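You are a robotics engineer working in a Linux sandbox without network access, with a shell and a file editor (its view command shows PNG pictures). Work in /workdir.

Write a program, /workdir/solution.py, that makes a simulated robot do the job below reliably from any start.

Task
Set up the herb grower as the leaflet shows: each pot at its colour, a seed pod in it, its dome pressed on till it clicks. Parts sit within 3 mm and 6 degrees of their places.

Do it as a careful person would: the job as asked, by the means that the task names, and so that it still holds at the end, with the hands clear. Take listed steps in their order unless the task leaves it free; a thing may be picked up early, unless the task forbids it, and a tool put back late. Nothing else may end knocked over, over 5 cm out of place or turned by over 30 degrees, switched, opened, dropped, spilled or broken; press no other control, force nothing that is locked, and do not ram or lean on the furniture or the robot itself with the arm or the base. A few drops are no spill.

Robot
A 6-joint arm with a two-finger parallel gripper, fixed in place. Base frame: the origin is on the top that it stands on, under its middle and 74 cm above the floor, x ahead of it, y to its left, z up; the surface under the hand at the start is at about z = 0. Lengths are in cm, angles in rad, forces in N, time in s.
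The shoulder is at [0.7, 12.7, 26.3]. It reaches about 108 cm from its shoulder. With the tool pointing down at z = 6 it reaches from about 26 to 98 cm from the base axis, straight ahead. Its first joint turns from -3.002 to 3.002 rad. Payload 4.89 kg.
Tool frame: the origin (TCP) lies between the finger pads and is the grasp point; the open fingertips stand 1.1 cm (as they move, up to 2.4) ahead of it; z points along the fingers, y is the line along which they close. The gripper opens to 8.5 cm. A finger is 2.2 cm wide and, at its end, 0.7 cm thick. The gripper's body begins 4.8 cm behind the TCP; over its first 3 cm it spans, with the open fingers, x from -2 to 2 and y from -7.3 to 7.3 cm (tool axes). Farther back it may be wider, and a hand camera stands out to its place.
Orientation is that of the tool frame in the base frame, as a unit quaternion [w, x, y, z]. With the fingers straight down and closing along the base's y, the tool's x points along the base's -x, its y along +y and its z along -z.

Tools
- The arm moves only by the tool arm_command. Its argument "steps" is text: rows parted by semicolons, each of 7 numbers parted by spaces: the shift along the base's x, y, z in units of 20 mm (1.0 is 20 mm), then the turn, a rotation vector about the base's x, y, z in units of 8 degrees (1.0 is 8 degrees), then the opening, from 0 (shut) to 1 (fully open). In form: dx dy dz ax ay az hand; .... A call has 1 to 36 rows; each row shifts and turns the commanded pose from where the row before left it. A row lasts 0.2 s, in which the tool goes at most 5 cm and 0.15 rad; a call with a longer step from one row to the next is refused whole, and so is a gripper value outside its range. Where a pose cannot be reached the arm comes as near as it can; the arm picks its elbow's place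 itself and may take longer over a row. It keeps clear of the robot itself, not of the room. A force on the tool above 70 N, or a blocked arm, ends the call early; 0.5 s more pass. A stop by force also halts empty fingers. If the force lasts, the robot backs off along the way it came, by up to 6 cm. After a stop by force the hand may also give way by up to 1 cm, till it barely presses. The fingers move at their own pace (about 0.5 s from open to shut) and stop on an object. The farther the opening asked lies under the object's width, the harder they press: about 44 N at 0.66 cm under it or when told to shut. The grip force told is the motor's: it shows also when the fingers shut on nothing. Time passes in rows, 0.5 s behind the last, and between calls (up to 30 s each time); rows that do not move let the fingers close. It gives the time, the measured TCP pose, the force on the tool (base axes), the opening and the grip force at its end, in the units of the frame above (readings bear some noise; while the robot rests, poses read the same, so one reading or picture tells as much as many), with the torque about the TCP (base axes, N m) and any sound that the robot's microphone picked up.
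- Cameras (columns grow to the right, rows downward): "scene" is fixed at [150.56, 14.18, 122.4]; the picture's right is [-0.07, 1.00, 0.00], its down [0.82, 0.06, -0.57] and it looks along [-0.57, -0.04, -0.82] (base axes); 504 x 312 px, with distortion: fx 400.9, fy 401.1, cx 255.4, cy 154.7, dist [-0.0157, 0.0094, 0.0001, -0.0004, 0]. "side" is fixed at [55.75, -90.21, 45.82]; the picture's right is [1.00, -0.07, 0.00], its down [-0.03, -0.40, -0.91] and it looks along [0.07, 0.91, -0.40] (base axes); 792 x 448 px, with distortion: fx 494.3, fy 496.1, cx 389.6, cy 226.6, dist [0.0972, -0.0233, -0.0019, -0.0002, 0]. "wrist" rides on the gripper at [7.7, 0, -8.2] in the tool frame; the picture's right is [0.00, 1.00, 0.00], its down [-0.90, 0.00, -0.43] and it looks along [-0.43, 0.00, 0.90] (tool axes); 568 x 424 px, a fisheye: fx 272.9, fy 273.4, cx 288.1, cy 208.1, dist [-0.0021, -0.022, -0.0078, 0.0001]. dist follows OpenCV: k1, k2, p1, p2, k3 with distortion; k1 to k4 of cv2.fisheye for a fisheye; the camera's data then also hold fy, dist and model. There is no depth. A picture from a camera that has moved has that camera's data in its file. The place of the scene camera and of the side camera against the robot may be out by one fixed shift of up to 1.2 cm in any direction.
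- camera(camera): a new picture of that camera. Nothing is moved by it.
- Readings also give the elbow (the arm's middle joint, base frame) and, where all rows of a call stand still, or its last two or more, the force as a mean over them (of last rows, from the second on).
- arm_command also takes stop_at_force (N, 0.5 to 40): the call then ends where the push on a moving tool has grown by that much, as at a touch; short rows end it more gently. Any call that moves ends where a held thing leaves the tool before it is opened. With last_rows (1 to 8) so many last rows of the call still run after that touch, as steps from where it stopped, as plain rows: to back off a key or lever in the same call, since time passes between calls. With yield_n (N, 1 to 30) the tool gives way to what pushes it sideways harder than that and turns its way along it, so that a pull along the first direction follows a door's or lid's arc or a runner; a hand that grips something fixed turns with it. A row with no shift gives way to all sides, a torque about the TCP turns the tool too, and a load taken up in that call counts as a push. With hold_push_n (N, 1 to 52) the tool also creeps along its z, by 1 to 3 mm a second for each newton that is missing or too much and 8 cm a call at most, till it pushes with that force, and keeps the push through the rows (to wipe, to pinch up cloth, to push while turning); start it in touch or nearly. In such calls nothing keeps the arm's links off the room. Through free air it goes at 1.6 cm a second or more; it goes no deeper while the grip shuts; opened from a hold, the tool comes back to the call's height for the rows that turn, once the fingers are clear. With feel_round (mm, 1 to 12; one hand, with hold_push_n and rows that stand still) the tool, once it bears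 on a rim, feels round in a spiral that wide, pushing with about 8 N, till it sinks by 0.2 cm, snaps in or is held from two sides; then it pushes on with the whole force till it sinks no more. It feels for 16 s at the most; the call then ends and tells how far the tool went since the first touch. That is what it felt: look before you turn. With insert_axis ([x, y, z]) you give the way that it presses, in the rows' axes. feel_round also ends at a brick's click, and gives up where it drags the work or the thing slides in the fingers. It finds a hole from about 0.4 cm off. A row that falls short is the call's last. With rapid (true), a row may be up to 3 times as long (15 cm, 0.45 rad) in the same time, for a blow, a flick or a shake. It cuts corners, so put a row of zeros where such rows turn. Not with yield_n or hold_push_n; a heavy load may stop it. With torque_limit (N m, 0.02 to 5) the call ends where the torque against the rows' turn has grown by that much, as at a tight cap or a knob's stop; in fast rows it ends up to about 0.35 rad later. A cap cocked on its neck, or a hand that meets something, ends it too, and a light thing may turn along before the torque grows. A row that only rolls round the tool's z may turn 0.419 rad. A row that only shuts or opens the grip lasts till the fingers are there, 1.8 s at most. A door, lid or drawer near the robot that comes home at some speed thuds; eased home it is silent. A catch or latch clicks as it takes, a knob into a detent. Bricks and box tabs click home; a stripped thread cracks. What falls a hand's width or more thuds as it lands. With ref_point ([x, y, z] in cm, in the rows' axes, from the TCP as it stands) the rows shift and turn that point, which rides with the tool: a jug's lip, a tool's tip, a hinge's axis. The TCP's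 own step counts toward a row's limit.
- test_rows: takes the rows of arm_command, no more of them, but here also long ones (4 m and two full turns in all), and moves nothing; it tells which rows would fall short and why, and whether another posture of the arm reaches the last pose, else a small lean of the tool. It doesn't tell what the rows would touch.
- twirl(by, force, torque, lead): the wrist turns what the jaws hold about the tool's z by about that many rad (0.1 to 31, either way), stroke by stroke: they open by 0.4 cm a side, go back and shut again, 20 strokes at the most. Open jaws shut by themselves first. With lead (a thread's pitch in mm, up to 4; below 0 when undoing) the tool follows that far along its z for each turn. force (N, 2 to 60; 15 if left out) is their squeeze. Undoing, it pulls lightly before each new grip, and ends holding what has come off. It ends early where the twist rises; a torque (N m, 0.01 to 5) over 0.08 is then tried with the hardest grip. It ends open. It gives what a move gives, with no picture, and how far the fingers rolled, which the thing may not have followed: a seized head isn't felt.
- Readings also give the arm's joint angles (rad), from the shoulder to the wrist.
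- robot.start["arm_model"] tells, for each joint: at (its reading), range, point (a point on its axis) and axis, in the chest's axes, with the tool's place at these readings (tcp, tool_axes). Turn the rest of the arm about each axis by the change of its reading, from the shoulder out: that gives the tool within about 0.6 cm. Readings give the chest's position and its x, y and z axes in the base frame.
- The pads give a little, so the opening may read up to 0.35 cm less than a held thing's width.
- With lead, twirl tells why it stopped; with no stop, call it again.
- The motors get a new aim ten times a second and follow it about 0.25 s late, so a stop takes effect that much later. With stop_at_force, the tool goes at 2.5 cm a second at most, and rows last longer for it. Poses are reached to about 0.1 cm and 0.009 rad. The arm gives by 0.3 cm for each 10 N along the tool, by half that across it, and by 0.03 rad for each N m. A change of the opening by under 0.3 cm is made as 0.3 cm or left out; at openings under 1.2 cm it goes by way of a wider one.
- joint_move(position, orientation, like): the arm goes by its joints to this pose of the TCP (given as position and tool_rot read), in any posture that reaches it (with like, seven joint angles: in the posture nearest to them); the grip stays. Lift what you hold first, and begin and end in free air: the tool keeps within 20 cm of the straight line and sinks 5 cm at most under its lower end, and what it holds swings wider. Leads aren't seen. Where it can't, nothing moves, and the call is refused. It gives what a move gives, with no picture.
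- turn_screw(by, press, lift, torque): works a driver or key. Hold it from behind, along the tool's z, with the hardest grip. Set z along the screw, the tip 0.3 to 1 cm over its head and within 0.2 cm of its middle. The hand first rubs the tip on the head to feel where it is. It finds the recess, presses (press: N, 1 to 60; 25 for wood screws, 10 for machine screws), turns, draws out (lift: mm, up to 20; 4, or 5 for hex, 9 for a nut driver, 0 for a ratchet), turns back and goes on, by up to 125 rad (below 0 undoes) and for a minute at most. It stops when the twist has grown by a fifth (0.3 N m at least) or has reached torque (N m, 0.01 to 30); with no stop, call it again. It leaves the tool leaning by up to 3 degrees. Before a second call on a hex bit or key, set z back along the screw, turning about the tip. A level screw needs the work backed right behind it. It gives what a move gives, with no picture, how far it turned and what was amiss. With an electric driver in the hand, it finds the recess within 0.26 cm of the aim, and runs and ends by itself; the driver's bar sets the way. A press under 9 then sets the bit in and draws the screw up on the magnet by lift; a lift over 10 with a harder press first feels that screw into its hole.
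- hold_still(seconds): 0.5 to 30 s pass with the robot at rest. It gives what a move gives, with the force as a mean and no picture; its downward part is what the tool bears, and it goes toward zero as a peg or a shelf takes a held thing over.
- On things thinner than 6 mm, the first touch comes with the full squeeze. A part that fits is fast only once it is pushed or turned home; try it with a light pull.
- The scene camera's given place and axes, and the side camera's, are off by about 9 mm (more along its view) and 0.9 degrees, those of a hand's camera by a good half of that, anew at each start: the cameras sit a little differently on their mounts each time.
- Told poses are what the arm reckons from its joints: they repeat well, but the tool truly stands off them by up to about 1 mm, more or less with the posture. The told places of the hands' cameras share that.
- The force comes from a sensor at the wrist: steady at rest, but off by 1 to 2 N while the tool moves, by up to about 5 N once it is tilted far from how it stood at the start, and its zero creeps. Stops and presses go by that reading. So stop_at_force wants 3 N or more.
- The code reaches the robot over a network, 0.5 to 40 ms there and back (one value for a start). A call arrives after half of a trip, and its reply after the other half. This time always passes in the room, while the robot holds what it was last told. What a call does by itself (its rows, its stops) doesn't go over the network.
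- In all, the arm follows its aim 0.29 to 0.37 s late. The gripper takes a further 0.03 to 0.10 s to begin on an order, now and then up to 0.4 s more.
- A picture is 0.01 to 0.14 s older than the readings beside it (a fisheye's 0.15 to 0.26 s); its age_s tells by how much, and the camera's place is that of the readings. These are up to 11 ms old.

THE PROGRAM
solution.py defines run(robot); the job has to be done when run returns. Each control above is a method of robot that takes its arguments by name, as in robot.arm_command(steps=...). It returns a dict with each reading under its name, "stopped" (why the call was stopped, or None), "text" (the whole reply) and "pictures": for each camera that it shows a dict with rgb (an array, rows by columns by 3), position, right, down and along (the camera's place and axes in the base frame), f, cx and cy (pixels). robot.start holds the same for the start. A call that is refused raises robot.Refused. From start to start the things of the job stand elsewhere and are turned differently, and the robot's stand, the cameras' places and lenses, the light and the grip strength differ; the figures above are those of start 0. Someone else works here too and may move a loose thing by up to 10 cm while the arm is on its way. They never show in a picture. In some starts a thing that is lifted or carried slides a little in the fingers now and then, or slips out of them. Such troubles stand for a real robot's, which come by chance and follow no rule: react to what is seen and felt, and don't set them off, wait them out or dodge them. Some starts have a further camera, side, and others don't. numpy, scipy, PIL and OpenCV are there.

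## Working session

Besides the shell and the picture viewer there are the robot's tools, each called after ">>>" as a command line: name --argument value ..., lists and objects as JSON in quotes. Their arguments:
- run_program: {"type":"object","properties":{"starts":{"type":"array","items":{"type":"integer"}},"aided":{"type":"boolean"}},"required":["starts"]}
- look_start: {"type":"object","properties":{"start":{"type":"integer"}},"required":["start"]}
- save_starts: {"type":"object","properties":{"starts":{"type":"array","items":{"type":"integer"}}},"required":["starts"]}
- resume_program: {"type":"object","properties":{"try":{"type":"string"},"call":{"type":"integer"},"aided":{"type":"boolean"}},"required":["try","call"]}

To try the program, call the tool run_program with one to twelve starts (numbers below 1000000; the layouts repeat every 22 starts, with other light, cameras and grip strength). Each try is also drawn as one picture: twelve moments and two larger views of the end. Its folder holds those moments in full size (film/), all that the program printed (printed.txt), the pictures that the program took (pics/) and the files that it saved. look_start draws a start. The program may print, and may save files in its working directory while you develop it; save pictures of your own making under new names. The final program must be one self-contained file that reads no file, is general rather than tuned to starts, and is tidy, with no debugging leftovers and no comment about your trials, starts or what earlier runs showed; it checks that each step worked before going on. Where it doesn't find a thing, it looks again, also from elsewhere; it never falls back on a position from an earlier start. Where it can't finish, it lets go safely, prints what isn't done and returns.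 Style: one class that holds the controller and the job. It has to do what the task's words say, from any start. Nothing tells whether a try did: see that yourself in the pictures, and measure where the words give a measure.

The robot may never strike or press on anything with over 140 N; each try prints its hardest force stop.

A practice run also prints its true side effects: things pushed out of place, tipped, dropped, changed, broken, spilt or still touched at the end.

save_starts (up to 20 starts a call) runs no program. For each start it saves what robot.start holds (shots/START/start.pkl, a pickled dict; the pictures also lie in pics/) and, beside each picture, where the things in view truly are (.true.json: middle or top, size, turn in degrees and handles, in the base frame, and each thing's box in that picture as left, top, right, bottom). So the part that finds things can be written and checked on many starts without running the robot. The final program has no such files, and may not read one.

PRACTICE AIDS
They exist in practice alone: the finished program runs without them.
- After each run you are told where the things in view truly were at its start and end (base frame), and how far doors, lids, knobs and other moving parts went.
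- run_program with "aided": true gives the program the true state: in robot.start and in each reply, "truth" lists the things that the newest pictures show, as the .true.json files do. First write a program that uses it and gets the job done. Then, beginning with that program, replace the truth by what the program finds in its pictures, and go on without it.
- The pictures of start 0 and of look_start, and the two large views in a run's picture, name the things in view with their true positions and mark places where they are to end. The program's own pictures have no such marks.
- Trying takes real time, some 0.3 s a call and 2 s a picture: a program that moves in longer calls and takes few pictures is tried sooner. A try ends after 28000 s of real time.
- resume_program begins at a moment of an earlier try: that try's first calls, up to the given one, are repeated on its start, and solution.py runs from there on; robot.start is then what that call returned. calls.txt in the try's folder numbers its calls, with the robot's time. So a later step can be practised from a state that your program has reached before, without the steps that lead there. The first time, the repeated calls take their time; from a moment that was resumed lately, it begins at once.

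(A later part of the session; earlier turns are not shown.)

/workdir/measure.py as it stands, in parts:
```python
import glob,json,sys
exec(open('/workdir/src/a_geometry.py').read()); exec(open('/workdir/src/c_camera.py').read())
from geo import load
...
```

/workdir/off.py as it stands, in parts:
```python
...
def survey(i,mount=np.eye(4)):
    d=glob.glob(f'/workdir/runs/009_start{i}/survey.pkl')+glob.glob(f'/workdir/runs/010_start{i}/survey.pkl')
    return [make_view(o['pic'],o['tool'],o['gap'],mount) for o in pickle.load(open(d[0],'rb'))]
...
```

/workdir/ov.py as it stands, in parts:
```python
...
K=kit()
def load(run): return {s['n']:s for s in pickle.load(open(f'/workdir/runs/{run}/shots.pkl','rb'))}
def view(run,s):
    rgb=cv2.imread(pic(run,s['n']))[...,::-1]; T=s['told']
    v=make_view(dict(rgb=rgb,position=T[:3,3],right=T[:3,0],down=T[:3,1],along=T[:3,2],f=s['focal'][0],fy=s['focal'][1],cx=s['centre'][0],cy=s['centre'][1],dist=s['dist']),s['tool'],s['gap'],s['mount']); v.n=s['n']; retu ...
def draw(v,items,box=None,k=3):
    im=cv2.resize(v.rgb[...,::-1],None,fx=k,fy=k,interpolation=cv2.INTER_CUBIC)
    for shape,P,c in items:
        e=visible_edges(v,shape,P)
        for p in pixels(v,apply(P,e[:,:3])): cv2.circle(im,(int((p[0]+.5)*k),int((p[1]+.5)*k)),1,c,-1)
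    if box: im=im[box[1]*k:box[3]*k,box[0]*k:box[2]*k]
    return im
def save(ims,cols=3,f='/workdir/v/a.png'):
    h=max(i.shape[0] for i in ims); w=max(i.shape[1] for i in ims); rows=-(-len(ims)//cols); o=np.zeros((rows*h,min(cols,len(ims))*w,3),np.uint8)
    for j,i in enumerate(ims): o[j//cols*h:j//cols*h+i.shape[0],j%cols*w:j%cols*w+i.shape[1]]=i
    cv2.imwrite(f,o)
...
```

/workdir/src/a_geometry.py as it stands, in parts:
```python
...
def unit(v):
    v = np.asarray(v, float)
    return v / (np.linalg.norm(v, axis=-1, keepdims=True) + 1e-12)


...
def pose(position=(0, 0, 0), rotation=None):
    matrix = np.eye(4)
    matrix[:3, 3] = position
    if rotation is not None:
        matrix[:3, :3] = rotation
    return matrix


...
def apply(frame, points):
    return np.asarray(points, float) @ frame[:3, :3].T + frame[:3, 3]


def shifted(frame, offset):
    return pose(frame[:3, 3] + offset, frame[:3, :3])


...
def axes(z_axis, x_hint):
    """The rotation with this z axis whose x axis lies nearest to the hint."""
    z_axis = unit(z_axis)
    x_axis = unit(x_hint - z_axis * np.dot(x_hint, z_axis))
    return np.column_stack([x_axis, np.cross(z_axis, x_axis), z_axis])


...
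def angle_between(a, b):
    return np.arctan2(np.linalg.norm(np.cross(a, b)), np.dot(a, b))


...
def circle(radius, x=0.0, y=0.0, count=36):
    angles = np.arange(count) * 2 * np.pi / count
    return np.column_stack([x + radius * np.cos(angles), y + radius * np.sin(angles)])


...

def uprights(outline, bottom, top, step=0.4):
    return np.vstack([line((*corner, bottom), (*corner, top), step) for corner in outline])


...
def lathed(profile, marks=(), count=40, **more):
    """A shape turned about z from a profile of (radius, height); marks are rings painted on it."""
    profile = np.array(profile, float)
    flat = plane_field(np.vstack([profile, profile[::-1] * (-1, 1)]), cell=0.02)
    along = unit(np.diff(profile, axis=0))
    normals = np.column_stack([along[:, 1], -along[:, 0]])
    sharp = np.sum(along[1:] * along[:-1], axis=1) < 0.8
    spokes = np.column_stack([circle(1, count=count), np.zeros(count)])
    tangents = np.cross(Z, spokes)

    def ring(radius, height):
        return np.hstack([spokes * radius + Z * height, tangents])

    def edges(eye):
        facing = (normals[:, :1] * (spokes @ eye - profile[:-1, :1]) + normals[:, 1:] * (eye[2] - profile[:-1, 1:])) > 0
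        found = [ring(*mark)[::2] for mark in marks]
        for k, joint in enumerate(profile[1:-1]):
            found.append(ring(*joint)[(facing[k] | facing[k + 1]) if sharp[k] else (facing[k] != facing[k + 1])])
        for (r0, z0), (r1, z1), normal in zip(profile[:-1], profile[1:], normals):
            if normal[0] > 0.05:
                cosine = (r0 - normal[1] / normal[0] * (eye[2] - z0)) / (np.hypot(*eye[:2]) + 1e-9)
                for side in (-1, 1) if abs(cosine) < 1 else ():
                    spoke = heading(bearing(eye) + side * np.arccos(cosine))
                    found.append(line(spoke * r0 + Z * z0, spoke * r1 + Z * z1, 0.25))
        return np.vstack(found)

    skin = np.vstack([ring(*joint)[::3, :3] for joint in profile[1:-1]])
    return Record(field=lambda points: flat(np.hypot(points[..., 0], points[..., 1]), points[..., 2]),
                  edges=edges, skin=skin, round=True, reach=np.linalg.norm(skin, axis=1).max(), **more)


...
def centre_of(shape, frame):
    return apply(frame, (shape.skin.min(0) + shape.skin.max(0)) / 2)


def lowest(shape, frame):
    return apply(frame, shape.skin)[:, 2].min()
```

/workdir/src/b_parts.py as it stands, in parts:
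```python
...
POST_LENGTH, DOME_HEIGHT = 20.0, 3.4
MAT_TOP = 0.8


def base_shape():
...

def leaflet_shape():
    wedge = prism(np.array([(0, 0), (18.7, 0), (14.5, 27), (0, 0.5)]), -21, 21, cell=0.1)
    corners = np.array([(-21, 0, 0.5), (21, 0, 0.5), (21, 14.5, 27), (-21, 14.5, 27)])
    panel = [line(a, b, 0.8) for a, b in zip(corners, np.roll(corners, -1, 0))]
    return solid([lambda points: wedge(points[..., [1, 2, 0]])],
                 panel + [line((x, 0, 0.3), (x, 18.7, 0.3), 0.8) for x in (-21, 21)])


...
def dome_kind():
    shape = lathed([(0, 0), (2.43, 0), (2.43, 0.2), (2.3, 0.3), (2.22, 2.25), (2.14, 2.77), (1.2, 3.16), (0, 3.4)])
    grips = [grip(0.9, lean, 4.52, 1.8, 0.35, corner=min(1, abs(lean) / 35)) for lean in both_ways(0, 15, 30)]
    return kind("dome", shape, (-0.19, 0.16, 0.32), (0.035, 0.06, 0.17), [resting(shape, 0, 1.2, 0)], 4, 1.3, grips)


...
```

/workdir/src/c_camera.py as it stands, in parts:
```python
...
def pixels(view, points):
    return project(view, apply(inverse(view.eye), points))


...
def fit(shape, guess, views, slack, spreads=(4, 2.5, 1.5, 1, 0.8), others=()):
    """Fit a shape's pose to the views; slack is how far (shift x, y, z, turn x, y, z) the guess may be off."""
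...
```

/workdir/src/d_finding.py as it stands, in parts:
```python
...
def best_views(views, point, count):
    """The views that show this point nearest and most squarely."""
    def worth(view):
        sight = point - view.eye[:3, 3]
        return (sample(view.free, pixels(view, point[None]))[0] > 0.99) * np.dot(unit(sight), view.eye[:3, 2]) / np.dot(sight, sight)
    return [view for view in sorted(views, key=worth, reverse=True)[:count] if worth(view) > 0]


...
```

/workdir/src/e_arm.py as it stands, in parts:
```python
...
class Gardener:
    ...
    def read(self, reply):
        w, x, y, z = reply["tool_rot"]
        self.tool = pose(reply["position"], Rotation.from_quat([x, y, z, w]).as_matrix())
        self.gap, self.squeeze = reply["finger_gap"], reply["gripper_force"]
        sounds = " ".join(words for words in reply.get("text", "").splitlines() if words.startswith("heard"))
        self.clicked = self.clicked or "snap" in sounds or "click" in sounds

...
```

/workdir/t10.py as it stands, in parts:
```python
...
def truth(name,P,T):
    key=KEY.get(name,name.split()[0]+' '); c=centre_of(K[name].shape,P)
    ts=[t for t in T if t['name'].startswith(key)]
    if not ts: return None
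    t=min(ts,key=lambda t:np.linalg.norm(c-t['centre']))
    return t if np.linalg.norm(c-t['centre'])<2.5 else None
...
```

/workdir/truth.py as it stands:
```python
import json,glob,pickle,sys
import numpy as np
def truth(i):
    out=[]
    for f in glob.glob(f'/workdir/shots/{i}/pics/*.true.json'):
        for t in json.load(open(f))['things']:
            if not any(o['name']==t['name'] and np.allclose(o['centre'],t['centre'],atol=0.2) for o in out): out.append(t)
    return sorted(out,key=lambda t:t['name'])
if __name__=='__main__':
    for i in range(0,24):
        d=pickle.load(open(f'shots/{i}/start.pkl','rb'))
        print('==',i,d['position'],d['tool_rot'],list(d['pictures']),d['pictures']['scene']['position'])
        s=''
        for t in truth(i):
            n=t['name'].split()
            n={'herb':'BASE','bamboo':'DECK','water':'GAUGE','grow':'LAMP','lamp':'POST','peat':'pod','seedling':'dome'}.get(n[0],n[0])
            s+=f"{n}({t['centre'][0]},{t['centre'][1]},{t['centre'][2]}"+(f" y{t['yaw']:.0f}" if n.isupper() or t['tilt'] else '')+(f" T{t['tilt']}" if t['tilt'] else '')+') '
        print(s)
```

```bash
cd /workdir && cat > t13.py <<'EOF'
from t10 import *
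from truth import truth as TR
ims=[]
for i in (2,7,14):
    V=survey(i,np.load(f'v/mount{i}.npy')); t=[t for t in TR(i) if t['name'].startswith('seedling')][0]; print(t)
    P=pose(np.array(t['centre'])-1.7*Z)
    for v in best_views(V,P[:3,3],4):
        c=pixels(v,np.array([t['centre']]))[0].astype(int)
        ims.append(draw(v,[(K['dome'].shape,P,(0,0,255))] ,(c[0]-28,c[1]-28,c[0]+28,c[1]+28),6))
save(ims,4)
EOF
python3 t13.py
```

```text
{'name': 'seedling dome', 'centre': [27.9, -34.6, 2.5], 'size': [4.7, 4.7, 3.4], 'yaw': -135.0, 'tilt': 0, 'foot_top_z': [0.8, 4.2], 'box': [249, -48, 288, -14]}
{'name': 'seedling dome', 'centre': [36.1, -27.6, 2.5], 'size': [4.7, 4.7, 3.4], 'yaw': -135.0, 'tilt': 0, 'foot_top_z': [0.8, 4.2], 'box': [9, 119, 31, 151]}
{'name': 'seedling dome', 'centre': [24.2, -37.0, 2.5], 'size': [4.7, 4.7, 3.4], 'yaw': -139.0, 'tilt': 0, 'foot_top_z': [0.8, 4.2], 'box': [38, -14, 86, 38]}
```

View /workdir/v/a.png

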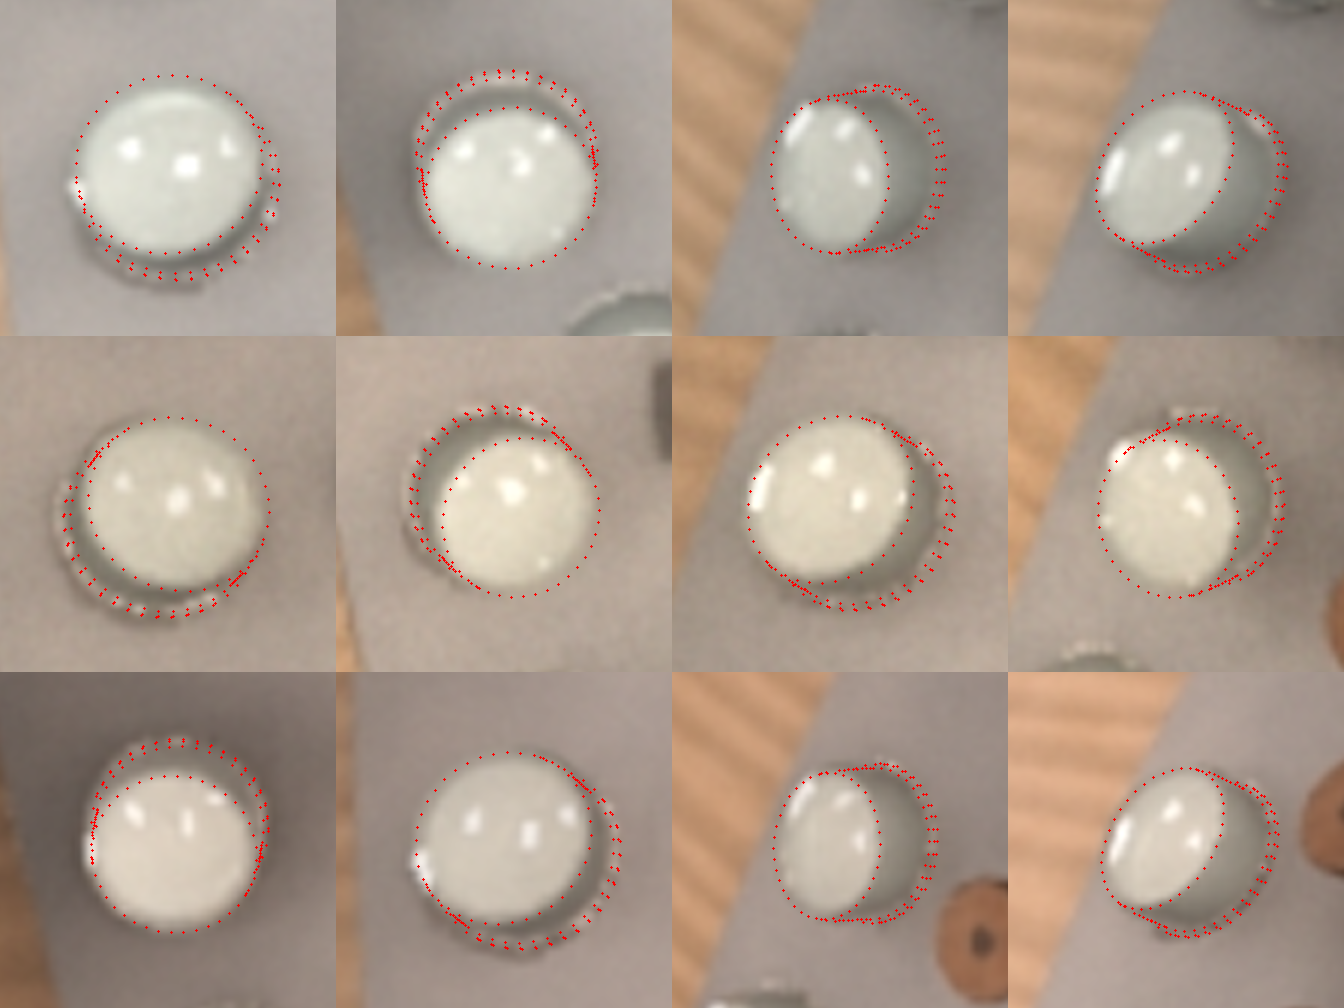

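```bash
cd /workdir && cat > t14.py <<'EOF'
from t10 import *
from truth import truth as TR
# edge offsets per feature, fitted jointly: per-dome xy, global ellipsoid (a,c,z0) and rim (r,z)
def cap(a,c,z0,eye,n=48):
    sc=np.array([a,a,c]); e=(eye-z0*Z)/sc; d2=e@e
    pts=(e/d2+np.sqrt(1-1/d2)*circle(1,count=n)@axes(e,X+.1*Y)[:,:2].T)*sc+z0*Z
    return np.hstack([pts,unit(np.roll(pts,-1,0)-np.roll(pts,1,0))])
def rim(r,z,eye,n=48):
    sp=np.column_stack([circle(1,count=n),np.zeros(n)])
    E=np.hstack([sp*r+z*Z,np.cross(Z,sp)]); return E[sp@unit(eye*(1,1,0))>0.1]
data=[]
for run in ['014_start2','014_start7','014_start19','014_start0','011_start2','011_start3','011_start8','011_start14']:
    S=load(run); st=int(run.split('start')[1]); T0=[t for t in TR(st) if t['name'].startswith('seedling') and t['tilt']==0]
    for t in T0:
        vs=[]
        for n,s in S.items():
            if s['held']: continue
            if any(u['name']==t['name'] and u['centre']==t['centre'] for u in s['truth']):
                eye=(s['told']@s['mount'])[:3,3]; d=np.linalg.norm(eye-t['centre'])
                if d<24 and n>13: vs.append(view(run,s))
        if len(vs)>=2: data.append((run,t,vs[:4]))
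print(len(data),[len(d[2]) for d in data])
pickle.dump(data,open('v/domes.pkl','wb'))
def mk(par,which):
    return Record(field=lambda p:np.ones(p.shape[:-1]),edges=(lambda eye:cap(*par,eye)) if which=='cap' else (lambda eye:rim(*par,eye)),reach=4,round=True)
for a,c,z0 in [(2.2,.8,2.6),(2.2,1.0,2.4),(2.2,.6,2.8),(2.25,.8,2.6),(2.15,.8,2.6),(2.2,.8,2.4),(2.2,.8,2.8),(2.2,.7,2.7),(2.2,.9,2.5)]:
    r=[]
    for run,t,vs in data:
        P=pose(np.array(t['centre'])-1.7*Z); m=fit(mk((a,c,z0),'cap'),P,vs,(.3,.3,.001,.001,.001,.01),(3.1,2,1.3,.9,.8))
        e=m.pose[:3,3]-P[:3,3]; f=fit(mk((a,c,z0),'cap'),m.pose,vs,(.5,.5,.5,.001,.001,.01),(1.3,.9,.8,.8))
        r.append((m.score,*(e@vs[-1].tool[:3,:2]),f.pose[2,3]-P[2,3]))
    r=np.array(r); print(a,c,z0,np.round(r.mean(0),3),np.round(r.std(0),3))
EOF
python3 t14.py
```

```text
20 [4, 4, 4, 4, 2, 4, 4, 4, 4, 4, 4, 4, 4, 4, 4, 4, 4, 4, 4, 4]
2.2 0.8 2.6 [ 0.433 -0.061 -0.091 -0.007] [0.11  0.103 0.117 0.111]
2.2 1.0 2.4 [ 0.373 -0.069 -0.076 -0.026] [0.091 0.137 0.109 0.123]
2.2 0.6 2.8 [ 0.508 -0.062 -0.073  0.015] [0.073 0.082 0.066 0.09 ]
2.25 0.8 2.6 [ 0.333 -0.034 -0.013 -0.009] [0.1   0.126 0.125 0.115]
2.15 0.8 2.6 [ 0.539 -0.09  -0.104  0.098] [0.102 0.098 0.096 0.098]
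2.2 0.8 2.4 [ 0.436 -0.129 -0.172 -0.046] [0.096 0.137 0.129 0.128]
2.2 0.8 2.8 [ 0.434 -0.031 -0.031  0.041] [0.111 0.088 0.111 0.106]
2.2 0.7 2.7 [ 0.461 -0.073 -0.077  0.02 ] [0.106 0.09  0.099 0.119]
2.2 0.9 2.5 [ 0.401 -0.066 -0.102 -0.043] [0.092 0.109 0.111 0.131]
```

```bash
cd /workdir && cat > t15.py <<'EOF'
exec(open('t14.py').read().split('data=[]')[0])
data=pickle.load(open('v/domes.pkl','rb'))
data=[(r,t,[v for v in vs if v.tool[2,2]<-.9][-2:]) for r,t,vs in data]
def mk(par):
    return Record(field=lambda p:np.ones(p.shape[:-1]),edges=(lambda eye:cap(*par,eye)),reach=4,round=True)
ims=[]
for a,c,z0 in [(2.15,.6,2.8),(2.1,.6,2.8),(2.1,.8,2.6),(2.15,.5,2.9),(2.15,.7,2.7),(2.12,.65,2.75),(2.15,.4,2.8),(2.15,.6,2.7)]:
    r=[]
    for run,t,vs in data:
        P=pose(np.array(t['centre'])-1.7*Z); m=fit(mk((a,c,z0)),P,vs,(.3,.3,.001,.001,.001,.01),(3.1,2,1.3,.9,.8))
        e=m.pose[:3,3]-P[:3,3]; f=fit(mk((a,c,z0)),m.pose,vs,(.5,.5,.5,.001,.001,.01),(1.3,.9,.8,.8))
        r.append((m.score,*(e@vs[-1].tool[:3,:2]),f.pose[2,3]-P[2,3]))
        if (a,c,z0)==(2.15,.6,2.8) and len(ims)<6 and len(r)%3==1:
            v=vs[-1]; cc=pixels(v,np.array([t['centre']]))[0].astype(int)
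            ims.append(draw(v,[(mk((a,c,z0)),m.pose,(0,0,255)),(Record(field=lambda p:np.ones(p.shape[:-1]),edges=lambda eye:rim(2.43,.1,eye)),m.pose,(255,0,0))],(cc[0]-56,cc[1]-56,cc[0]+56,cc[1]+56),4))
    r=np.array(r); print(a,c,z0,np.round(r.mean(0),3),np.round(r.std(0),3))
save(ims)
EOF
python3 t15.py
```

```text
2.15 0.6 2.8 [ 0.614 -0.052 -0.027 -0.03 ] [0.073 0.073 0.056 0.075]
2.1 0.6 2.8 [ 0.63  -0.046  0.006  0.066] [0.055 0.074 0.055 0.049]
2.1 0.8 2.6 [ 0.501 -0.087 -0.067  0.145] [0.09  0.087 0.065 0.081]
2.15 0.5 2.9 [ 0.608 -0.033  0.02  -0.095] [0.06  0.073 0.056 0.074]
2.15 0.7 2.7 [ 0.589 -0.068 -0.068  0.016] [0.085 0.08  0.077 0.09 ]
2.12 0.65 2.75 [ 0.624 -0.058 -0.028  0.058] [0.072 0.074 0.062 0.047]
2.15 0.4 2.8 [ 0.652 -0.051 -0.014 -0.025] [0.079 0.071 0.054 0.064]
2.15 0.6 2.7 [ 0.611 -0.068 -0.064  0.023] [0.087 0.079 0.074 0.081]
```

View /workdir/v/a.png

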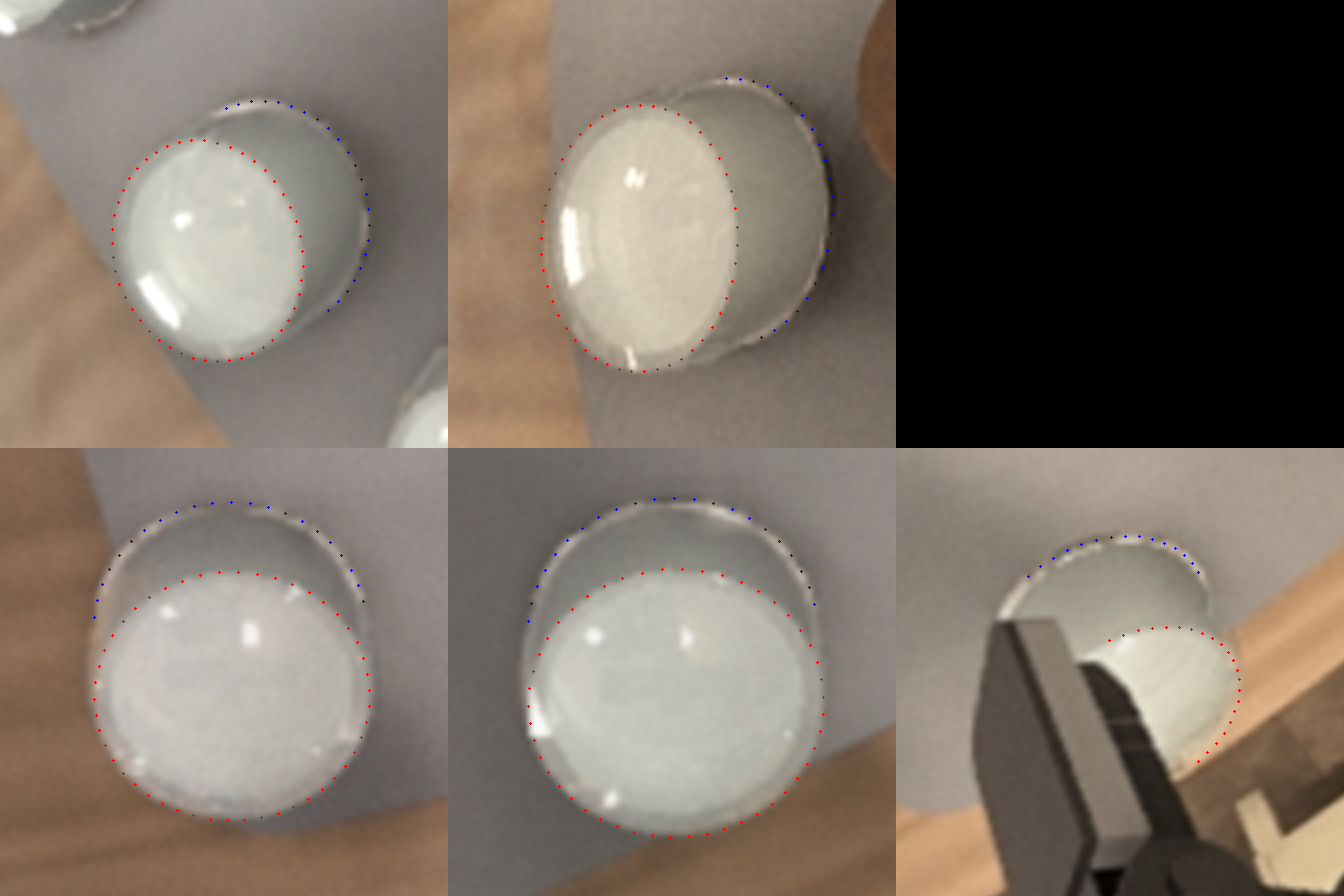

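```bash
cd /workdir && cat > t16.py <<'EOF'
from t10 import *
from truth import truth as TR
data=pickle.load(open('v/domes.pkl','rb'))
data=[(r,t,[v for v in vs if v.tool[2,2]<-.9][-2:]) for r,t,vs in data]
old=K['dome'].shape
def ring(r,z,n):
    sp=np.column_stack([circle(1,count=n),np.zeros(n)]); return np.hstack([sp*r+z*Z,np.cross(Z,sp)])
def mk(rings):
    E=np.vstack([ring(*r) for r in rings]); return Record(**{**vars(old),'edges':lambda eye:E})
far=[]
for i in range(22):
    V=survey(i,np.load(f'v/mount{i}.npy')); F=[P for n,P in pickle.load(open(f'v/found{i}.pkl','rb')) if n=='dome']
    for t in TR(i):
        if t['name'].startswith('seedling') and (i%3==0 or t['tilt']):
            P=min(F,key=lambda P:np.linalg.norm(P[:3,3]-t['centre'])); far.append((t,P,best_views(V,P[:3,3],5)))
for name,sh in [('old',old)]+[(str(r),mk(r)) for r in ([(2.14,2.8,40),(2.43,.1,40)],[(2.14,2.8,40)],[(2.14,2.8,40),(2.32,.3,40)],[(2.14,2.8,40),(2.43,.1,24),(2.3,.35,24)],[(2.14,2.8,40),(2.43,.0,24),(2.28,.45,24)])]:
    r=[]
    for run,t,vs in data:
        P=pose(np.array(t['centre'])-1.7*Z); m=fit(sh,P,vs,(.3,.3,.001,.05,.05,.01))
        e=centre_of(sh,m.pose)-t['centre']; f=fit(sh,m.pose,vs,(.5,.5,.5,.05,.05,.01),(1.3,.9,.8,.8))
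        r.append((m.score,*(e@vs[-1].tool[:3,:2]),f.pose[2,3]-P[2,3],np.degrees(angle_between(m.pose[:3,2],Z))))
    r=np.array(r); print(name,'\n near',np.round(r.mean(0),2),np.round(r.std(0),2))
    r=[];tl=[]
    for t,P,vs in far:
        m=fit(sh,P,vs,(1,1,.4,.1,.1,.15),(2.5,1.8,1.3,.9)); e=centre_of(sh,m.pose)-t['centre']; tilt=np.degrees(angle_between(m.pose[:3,2],Z))
        (tl if t['tilt'] else r).append((m.score,*e,tilt-t['tilt']))
    r=np.array(r);tl=np.array(tl); print(' far',np.round(r.mean(0),2),np.round(r.std(0),2),'\n tilted',np.round(tl.mean(0),2),np.round(tl.std(0),2))
EOF
python3 t16.py
```

```text
old 
 near [ 0.57 -0.07 -0.01  0.03  0.44] [0.04 0.07 0.05 0.05 0.23]
 far [ 0.49  0.02 -0.19 -0.42  3.67] [0.03 0.11 0.11 0.12 1.73] 
 tilted [ 0.52  0.01 -0.09 -0.34 -0.22] [0.06 0.13 0.1  0.03 1.94]
[(2.14, 2.8, 40), (2.43, 0.1, 40)] 
 near [ 0.64 -0.07 -0.01  0.    0.55] [0.06 0.07 0.05 0.05 0.25]
 far [ 0.56  0.05 -0.16 -0.37  3.82] [0.04 0.1  0.11 0.1  1.41] 
 tilted [ 0.59  0.01 -0.11 -0.34 -0.61] [0.08 0.13 0.13 0.06 2.47]
[(2.14, 2.8, 40)] 
 near [ 0.67 -0.06  0.01  0.01  0.49] [0.08 0.07 0.05 0.03 0.21]
 far [ 0.68  0.05 -0.09 -0.38  4.12] [0.07 0.1  0.1  0.1  1.68] 
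 tilted [ 0.66  0.03 -0.09 -0.3  -0.87] [0.1  0.13 0.15 0.05 3.19]
[(2.14, 2.8, 40), (2.32, 0.3, 40)] 
 near [ 0.63 -0.06  0.03  0.02  1.03] [0.06 0.07 0.06 0.06 0.66]
 far [ 0.57  0.04 -0.1  -0.39  3.29] [0.04 0.1  0.09 0.11 1.4 ] 
 tilted [ 0.56  0.03 -0.07 -0.35 -0.41] [0.06 0.13 0.09 0.05 2.  ]
[(2.14, 2.8, 40), (2.43, 0.1, 24), (2.3, 0.35, 24)] 
 near [ 0.61 -0.06 -0.    0.01  0.42] [0.05 0.07 0.05 0.05 0.17]
 far [ 0.55  0.04 -0.13 -0.4   3.45] [0.04 0.09 0.1  0.1  1.42] 
 tilted [ 0.56  0.01 -0.09 -0.33 -0.4 ] [0.06 0.12 0.11 0.04 2.18]
[(2.14, 2.8, 40), (2.43, 0.0, 24), (2.28, 0.45, 24)] 
 near [ 0.58 -0.06  0.01 -0.    0.53] [0.06 0.07 0.05 0.03 0.31]
 far [ 0.55  0.03 -0.12 -0.39  3.47] [0.04 0.09 0.1  0.1  1.34] 
 tilted [ 0.56  0.01 -0.09 -0.31 -0.55] [0.07 0.12 0.13 0.05 2.46]
```

```bash
cd /workdir && python3 - <<'EOF'
import re
def sub(f,a,b):
    s=open(f).read(); assert s.count(a)==1,(f,a,s.count(a)); open(f,'w').write(s.replace(a,b))
sub('src/b_parts.py','''def leaflet_shape():''','''def dome_shape():
    """The dome is clear: of all its edges only the shoulder and the rim show."""
    shape = lathed([(0, 0), (2.43, 0), (2.43, 0.15), (2.3, 0.3), (2.22, 2.25), (2.14, 2.8), (1.2, 3.16), (0, DOME_HEIGHT)])
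    edges = np.vstack([ring(2.14, 2.8, 40), ring(2.43, 0.1, 40)])
    shape.edges = lambda eye: edges
    return shape


def leaflet_shape():''')
sub('src/b_parts.py','''    shape = lathed([(0, 0), (2.43, 0), (2.43, 0.2), (2.3, 0.3), (2.22, 2.25), (2.14, 2.77), (1.2, 3.16), (0, 3.4)])
''','''    shape = dome_shape()
''')
sub('src/a_geometry.py','''def uprights(''','''def ring(radius, z, count):
    spokes = np.column_stack([circle(1, count=count), np.zeros(count)])
    return np.hstack([spokes * radius + Z * z, np.cross(Z, spokes)])


def uprights(''')
sub('src/a_geometry.py','''    spokes = np.column_stack([circle(1, count=count), np.zeros(count)])
    tangents = np.cross(Z, spokes)

    def ring(radius, height):
        return np.hstack([spokes * radius + Z * height, tangents])
''','''    spokes, rings = ring(1, 0, count)[:, :3], [ring(*joint, count) for joint in profile[1:-1]]
''')
sub('src/a_geometry.py','''        found = [ring(*mark)[::2] for mark in marks]
        for k, joint in enumerate(profile[1:-1]):
            found.append(ring(*joint)[(facing''','''        found = [ring(*mark, count // 2) for mark in marks]
        for k, joint in enumerate(rings):
            found.append(joint[(facing''')
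sub('src/a_geometry.py','''np.vstack([ring(*joint)[::3, :3] for joint in profile[1:-1]])''','''np.vstack([joint[::3, :3] for joint in rings])''')
sub('src/b_parts.py','MAT_TOP = 0.8\n','MAT_TOP = 0.8\nFLOORS = (0.0, MAT_TOP, 1.6)  # the table, a mat, the rails\n')
EOF
cat > t17.py <<'EOF'
from t10 import *
# pre-grasp tracking variants
def settled(shape,P,floor,eye):
    sight=unit(centre_of(shape,P)-eye); return shifted(P,sight*(floor-lowest(shape,P))/sight[2])
import collections
res=collections.defaultdict(list)
for run in sys.argv[1:]:
    S=load(run); ns=sorted(S)
    for n in ns:
        s=S[n]
        if s['held'] and not S[n-1]['held'] and not S[n-2]['held']:
            name=s['held'][0]; a,b=S[n-2],S[n-1]
            tip=apply(b['tool'],4*Z); cand=[P for m,P in a['things'] if m==name]
            sh=K[name].rests[0].shape
            P=min(cand,key=lambda P:np.linalg.norm(centre_of(sh,P)-tip)); t=truth(name,P,b['truth'])
            if not t: continue
            V=[view(run,a),view(run,b)]; sc=[]
            for k in (1,2):
                lean=.05 if sh.round else .02; low=lowest(sh,P)
                G=[settled(sh,P,f,V[k-1].eye[:3,3]) for f in FLOORS if abs(f-low)<.65] or [P]
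                M=[fit(sh,g,V[:k],(.3,.3,.06,lean,lean,.05)) for g in G]; m=max(M,key=lambda m:m.score); P=m.pose; sc.append([round(m.score,2) for m in M])
            e=centre_of(K[name].shape,P)-t['centre']; et=e@b['tool'][:3,:3]; dt=np.degrees(angle_between(P[:3,2],Z))-t['tilt']
            res[name.split()[-1]].append((*et,dt,m.score))
            if np.abs(e).max()>.25 or abs(dt)>2.5 or t['tilt']>2: print(run,n,name,np.round(e,2),t['centre'][2],t['tilt'],round(dt,1),sc)
for k,v in res.items():
    v=np.array(v); print(k,len(v),'mean',np.round(v.mean(0),2),'sd',np.round(v.std(0),2),'minscore %.2f'%v[:,4].min())
EOF
python3 t17.py 014_start{2,7,19,0} 011_start{2,3,8,14}
```

```text
014_start7 83 dome [-0.08 -0.19  0.  ] 2.5 0 4.2 [[np.float64(0.5), np.float64(0.7)], [np.float64(0.64)]]
014_start19 41 yellow pot [ 0.09 -0.03  0.08] 3.4 0 3.8 [[np.float64(0.55), np.float64(0.69)], [np.float64(0.65)]]
014_start19 51 pod [ 0.25 -0.13  0.02] 3.5 0 0.3 [[np.float64(0.69)], [np.float64(0.66)]]
014_start19 66 pod [ 0.25 -0.07  0.14] 1.4 85 1.6 [[np.float64(0.56)], [np.float64(0.62)]]
014_start19 69 pod [0.09 0.04 0.07] 1.4 85 -0.8 [[np.float64(0.62)], [np.float64(0.61)]]
014_start19 74 dome [ 0.36 -0.1  -0.54] 2.3 15 -10.5 [[np.float64(0.32)], [np.float64(0.44)]]
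014_start19 91 dome [-0.14 -0.53 -0.76] 2.5 0 3.6 [[np.float64(0.53), np.float64(0.49)], [np.float64(0.45)]]
014_start0 31 purple pot [-0.03  0.24  0.01] 2.1 75 0.1 [[np.float64(0.61)], [np.float64(0.6)]]
014_start0 84 dome [ 0.02 -0.1   0.05] 2.5 0 4.6 [[np.float64(0.54), np.float64(0.62)], [np.float64(0.61)]]
011_start2 36 yellow pot [-0.    0.06  0.07] 3.4 0 2.6 [[np.float64(0.5), np.float64(0.67)], [np.float64(0.66)]]
011_start2 86 post [-0.03 -0.01  0.03] 2.4 90 -0.1 [[np.float64(0.52)], [np.float64(0.52)]]
011_start3 86 post [ 0.03 -0.01  0.  ] 2.4 90 0.3 [[np.float64(0.6)], [np.float64(0.63)]]
011_start14 86 post [ 0.49 -0.52 -0.69] 2.4 90 0.1 [[np.float64(0.72), np.float64(0.57)], [np.float64(0.73)]]
deck 8 mean [-0.    0.03 -0.02  0.11  0.86] sd [0.06 0.03 0.03 0.04 0.02] minscore 0.83
gauge 8 mean [ 0.04  0.02 -0.02  0.95  0.56] sd [0.06 0.06 0.01 0.43 0.02] minscore 0.53
pot 28 mean [-0.05  0.02 -0.03  0.84  0.66] sd [0.08 0.07 0.03 0.77 0.04] minscore 0.56
pod 29 mean [-0.08  0.04 -0.03  0.4   0.64] sd [0.08 0.06 0.04 0.39 0.05] minscore 0.53
dome 20 mean [-0.1   0.02  0.12  0.49  0.7 ] sd [0.13 0.07 0.19 2.85 0.1 ] minscore 0.44
post 3 mean [-0.12  0.    0.31  0.09  0.63] sd [0.16 0.02 0.44 0.17 0.09] minscore 0.52
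lamp 3 mean [ 0.01  0.01 -0.02  0.37  0.84] sd [0.04 0.06 0.03 0.32 0.01] minscore 0.83
```

```bash
cd /workdir && cat > t18.py <<'EOF'
from t10 import *
ims=[]
for run,n in [('014_start19',72),('014_start19',73),('014_start19',89),('014_start19',90),('014_start7',81),('014_start7',82)]:
    S=load(run); s=S[n]; v=view(run,s); tip=apply(s['tool'],6*Z); sh=K['dome'].shape
    P=min([P for m,P in s['things'] if m=='dome'],key=lambda P:np.linalg.norm(P[:3,3]-tip)); t=truth('dome',P,s['truth']); print(n,t['centre'],t['tilt'],np.round(centre_of(sh,P),2),np.round(P[:3,2],2))
    c=pixels(v,np.array([t['centre']]))[0].astype(int)
    ims.append(draw(v,[(sh,P,(0,0,255))],(c[0]-70,c[1]-70,c[0]+70,c[1]+70),3))
save(ims)
EOF
python3 t18.py
```

```text
72 [47.4, -44.0, 2.3] 15 [ 47.59 -44.64   1.86] [ 0.08 -0.03  1.  ]
73 [47.4, -44.0, 2.3] 15 [ 47.49 -44.07   2.26] [ 0.07 -0.02  1.  ]
89 [35.1, -26.8, 2.5] 0 [ 35.21 -27.23   2.  ] [0.05 0.06 1.  ]
90 [35.1, -26.8, 2.5] 0 [ 35.08 -27.26   2.01] [0.03 0.05 1.  ]
81 [30.4, -21.9, 2.5] 0 [ 30.19 -22.23   1.97] [0.02 0.03 1.  ]
82 [30.4, -21.9, 2.5] 0 [ 30.29 -22.11   2.36] [0.03 0.05 1.  ]
```

View /workdir/v/a.png

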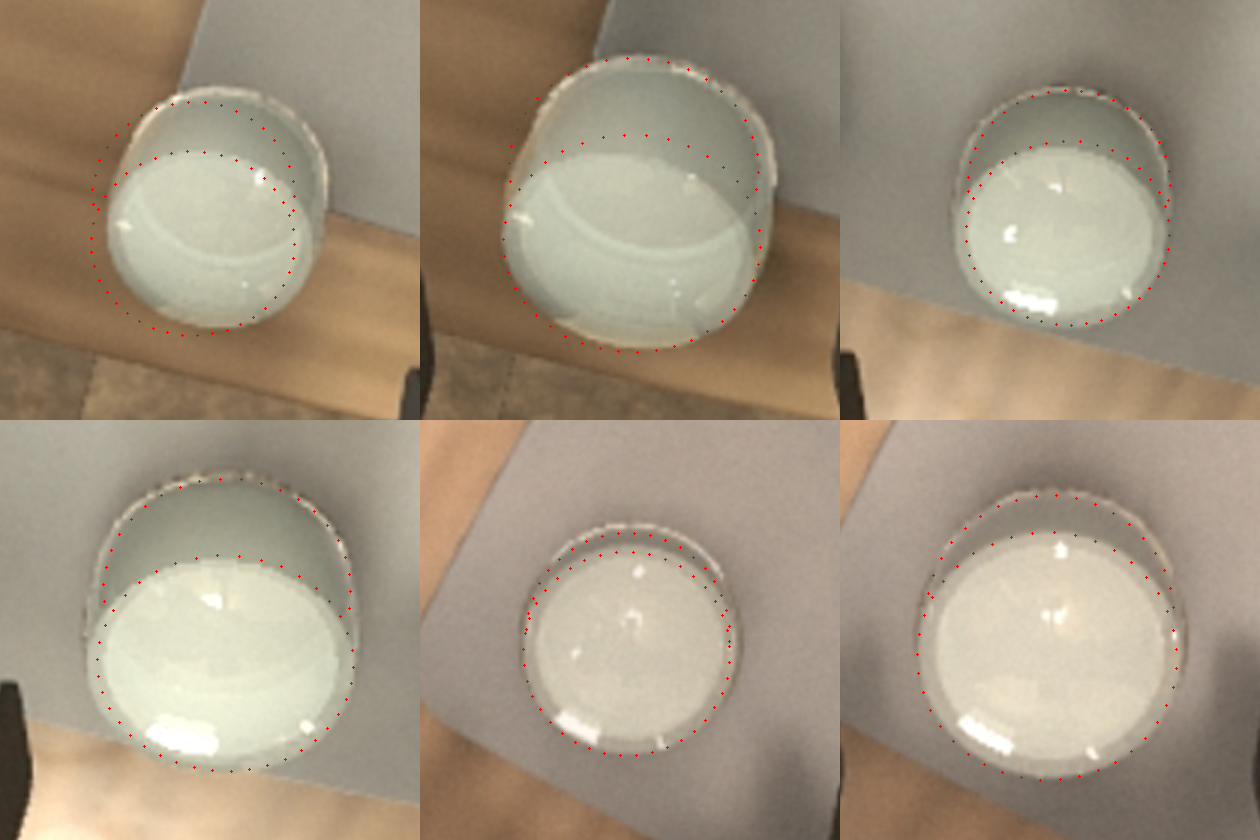

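```bash
cd /workdir && python3 - <<'EOF'
def sub(f,a,b):
    s=open(f).read(); assert s.count(a)==1,(f,a,s.count(a)); open(f,'w').write(s.replace(a,b))
sub('src/b_parts.py','''    """The dome is clear: of all its edges only the shoulder and the rim show."""''','''    """The dome is clear: only its shoulder and its rim show, and from afar they blur into narrower rings."""''')
sub('src/b_parts.py','''    edges = np.vstack([ring(2.14, 2.8, 40), ring(2.43, 0.1, 40)])
    shape.edges = lambda eye: edges
''','''
    def edges(eye):
        blur = np.interp(np.linalg.norm(eye), (18, 36), (0, 0.12))
        return np.vstack([ring(2.14 - blur, 2.8 + blur, 40), ring(2.43 - blur, 0.1 + 1.6 * blur, 40)])
    shape.edges = edges
''')
EOF
cat > t16.py <<'EOF'
from t10 import *
from truth import truth as TR
old=K['dome'].shape
def mk(b1,b2,z1):
    def edges(eye):
        f=np.interp(np.linalg.norm(eye),(18,36),(0,1))
        return np.vstack([ring(2.14-b1*f,2.8+z1*f,40),ring(2.43-b2*f,.1+1.5*b2*f,40)])
    fld=old.field
    return Record(**{**vars(old),'edges':edges,'field':lambda p:fld(p)+.05})
far=[]
for i in range(22):
    V=survey(i,np.load(f'v/mount{i}.npy')); F=[P for n,P in pickle.load(open(f'v/found{i}.pkl','rb')) if n=='dome']
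    for t in TR(i):
        if t['name'].startswith('seedling') and (i%3==0 or t['tilt']):
            P=min(F,key=lambda P:np.linalg.norm(P[:3,3]-t['centre'])); P=pose([*P[:2,3],.4]); far.append((t,P,best_views(V,P[:3,3],5)))
for par in [(0,0,0),(.12,.12,.06),(.12,0,.06),(.18,.12,.1),(.18,.12,.25),(.12,.12,.25)]:
    r=[];tl=[]; sh=mk(*par)
    for t,P,vs in far:
        m=fit(sh,P,vs,(1,1,.4,.1,.1,.15),(2.5,1.8,1.3,.9)); e=centre_of(sh,m.pose)-t['centre']; tilt=np.degrees(angle_between(m.pose[:3,2],Z))
        (tl if t['tilt'] else r).append((m.score,*e,tilt-t['tilt']))
    r=np.array(r);tl=np.array(tl); print(par,' far',np.round(r.mean(0),2),np.round(r.std(0),2),'\n tilted',np.round(tl.mean(0),2),np.round(tl.std(0),2))
EOF
python3 t16.py
```

```text
(0, 0, 0)  far [ 0.55  0.06 -0.15 -0.4   2.81] [0.04 0.09 0.1  0.1  1.02] 
 tilted [ 0.53  0.01 -0.11 -0.29 -4.86] [0.05 0.13 0.15 0.04 1.88]
(0.12, 0.12, 0.06)  far [ 0.67  0.01 -0.04 -0.47  1.56] [0.02 0.09 0.08 0.08 0.64] 
 tilted [ 0.56  0.06 -0.08 -0.37 -6.36] [0.04 0.11 0.06 0.08 1.7 ]
(0.12, 0, 0.06)  far [ 0.64  0.01 -0.1  -0.46  2.73] [0.03 0.08 0.09 0.08 1.27] 
 tilted [ 0.58  0.02 -0.11 -0.3  -5.88] [0.06 0.11 0.11 0.07 2.13]
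(0.18, 0.12, 0.1)  far [ 0.64  0.   -0.06 -0.53  1.82] [0.02 0.09 0.09 0.08 0.68] 
 tilted [ 0.56  0.06 -0.07 -0.35 -7.56] [0.04 0.1  0.07 0.1  1.35]
(0.18, 0.12, 0.25)  far [ 0.64  0.01 -0.07 -0.64  2.03] [0.02 0.09 0.09 0.09 0.8 ] 
 tilted [ 0.56  0.03 -0.05 -0.43 -7.46] [0.04 0.12 0.07 0.09 1.43]
(0.12, 0.12, 0.25)  far [ 0.66  0.02 -0.05 -0.62  1.75] [0.03 0.09 0.08 0.08 0.64] 
 tilted [ 0.57  0.03 -0.06 -0.47 -6.05] [0.05 0.12 0.07 0.08 1.87]
```

```bash
cd /workdir && sed -i 's/fld(p)+.05/fld(p)+.6/; s/for par in \[.*\]:/for par in [(.12,.12,-.3),(.12,.12,-.5),(.06,.12,-.5),(.16,.12,-.5),(.12,.06,-.6)]:/' t16.py && python3 t16.py
```

```text
(0.12, 0.12, -0.3)  far [ 0.6   0.   -0.05 -0.16  1.42] [0.03 0.08 0.08 0.06 0.84] 
 tilted [ 0.47  0.07 -0.12 -0.17 -8.3 ] [0.04 0.1  0.08 0.13 2.73]
(0.12, 0.12, -0.5)  far [ 0.6  -0.   -0.05  0.01  1.4 ] [0.03 0.08 0.09 0.06 0.85] 
 tilted [ 0.43  0.07 -0.16 -0.09 -9.69] [0.05 0.09 0.09 0.16 2.81]
(0.06, 0.12, -0.5)  far [ 0.58 -0.   -0.05 -0.    2.34] [0.03 0.08 0.08 0.08 0.8 ] 
 tilted [  0.41   0.04  -0.1   -0.13 -10.64] [0.05 0.1  0.09 0.14 3.35]
(0.16, 0.12, -0.5)  far [ 0.59 -0.01 -0.06 -0.02  1.21] [0.03 0.08 0.09 0.06 0.77] 
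 tilted [ 0.44  0.09 -0.18 -0.08 -9.86] [0.05 0.09 0.08 0.17 2.69]
(0.12, 0.06, -0.6)  far [ 0.6  -0.   -0.06  0.09  1.56] [0.03 0.08 0.09 0.06 0.92] 
 tilted [  0.42   0.06  -0.18  -0.06 -10.74] [0.05 0.08 0.1  0.16 2.9 ]
```

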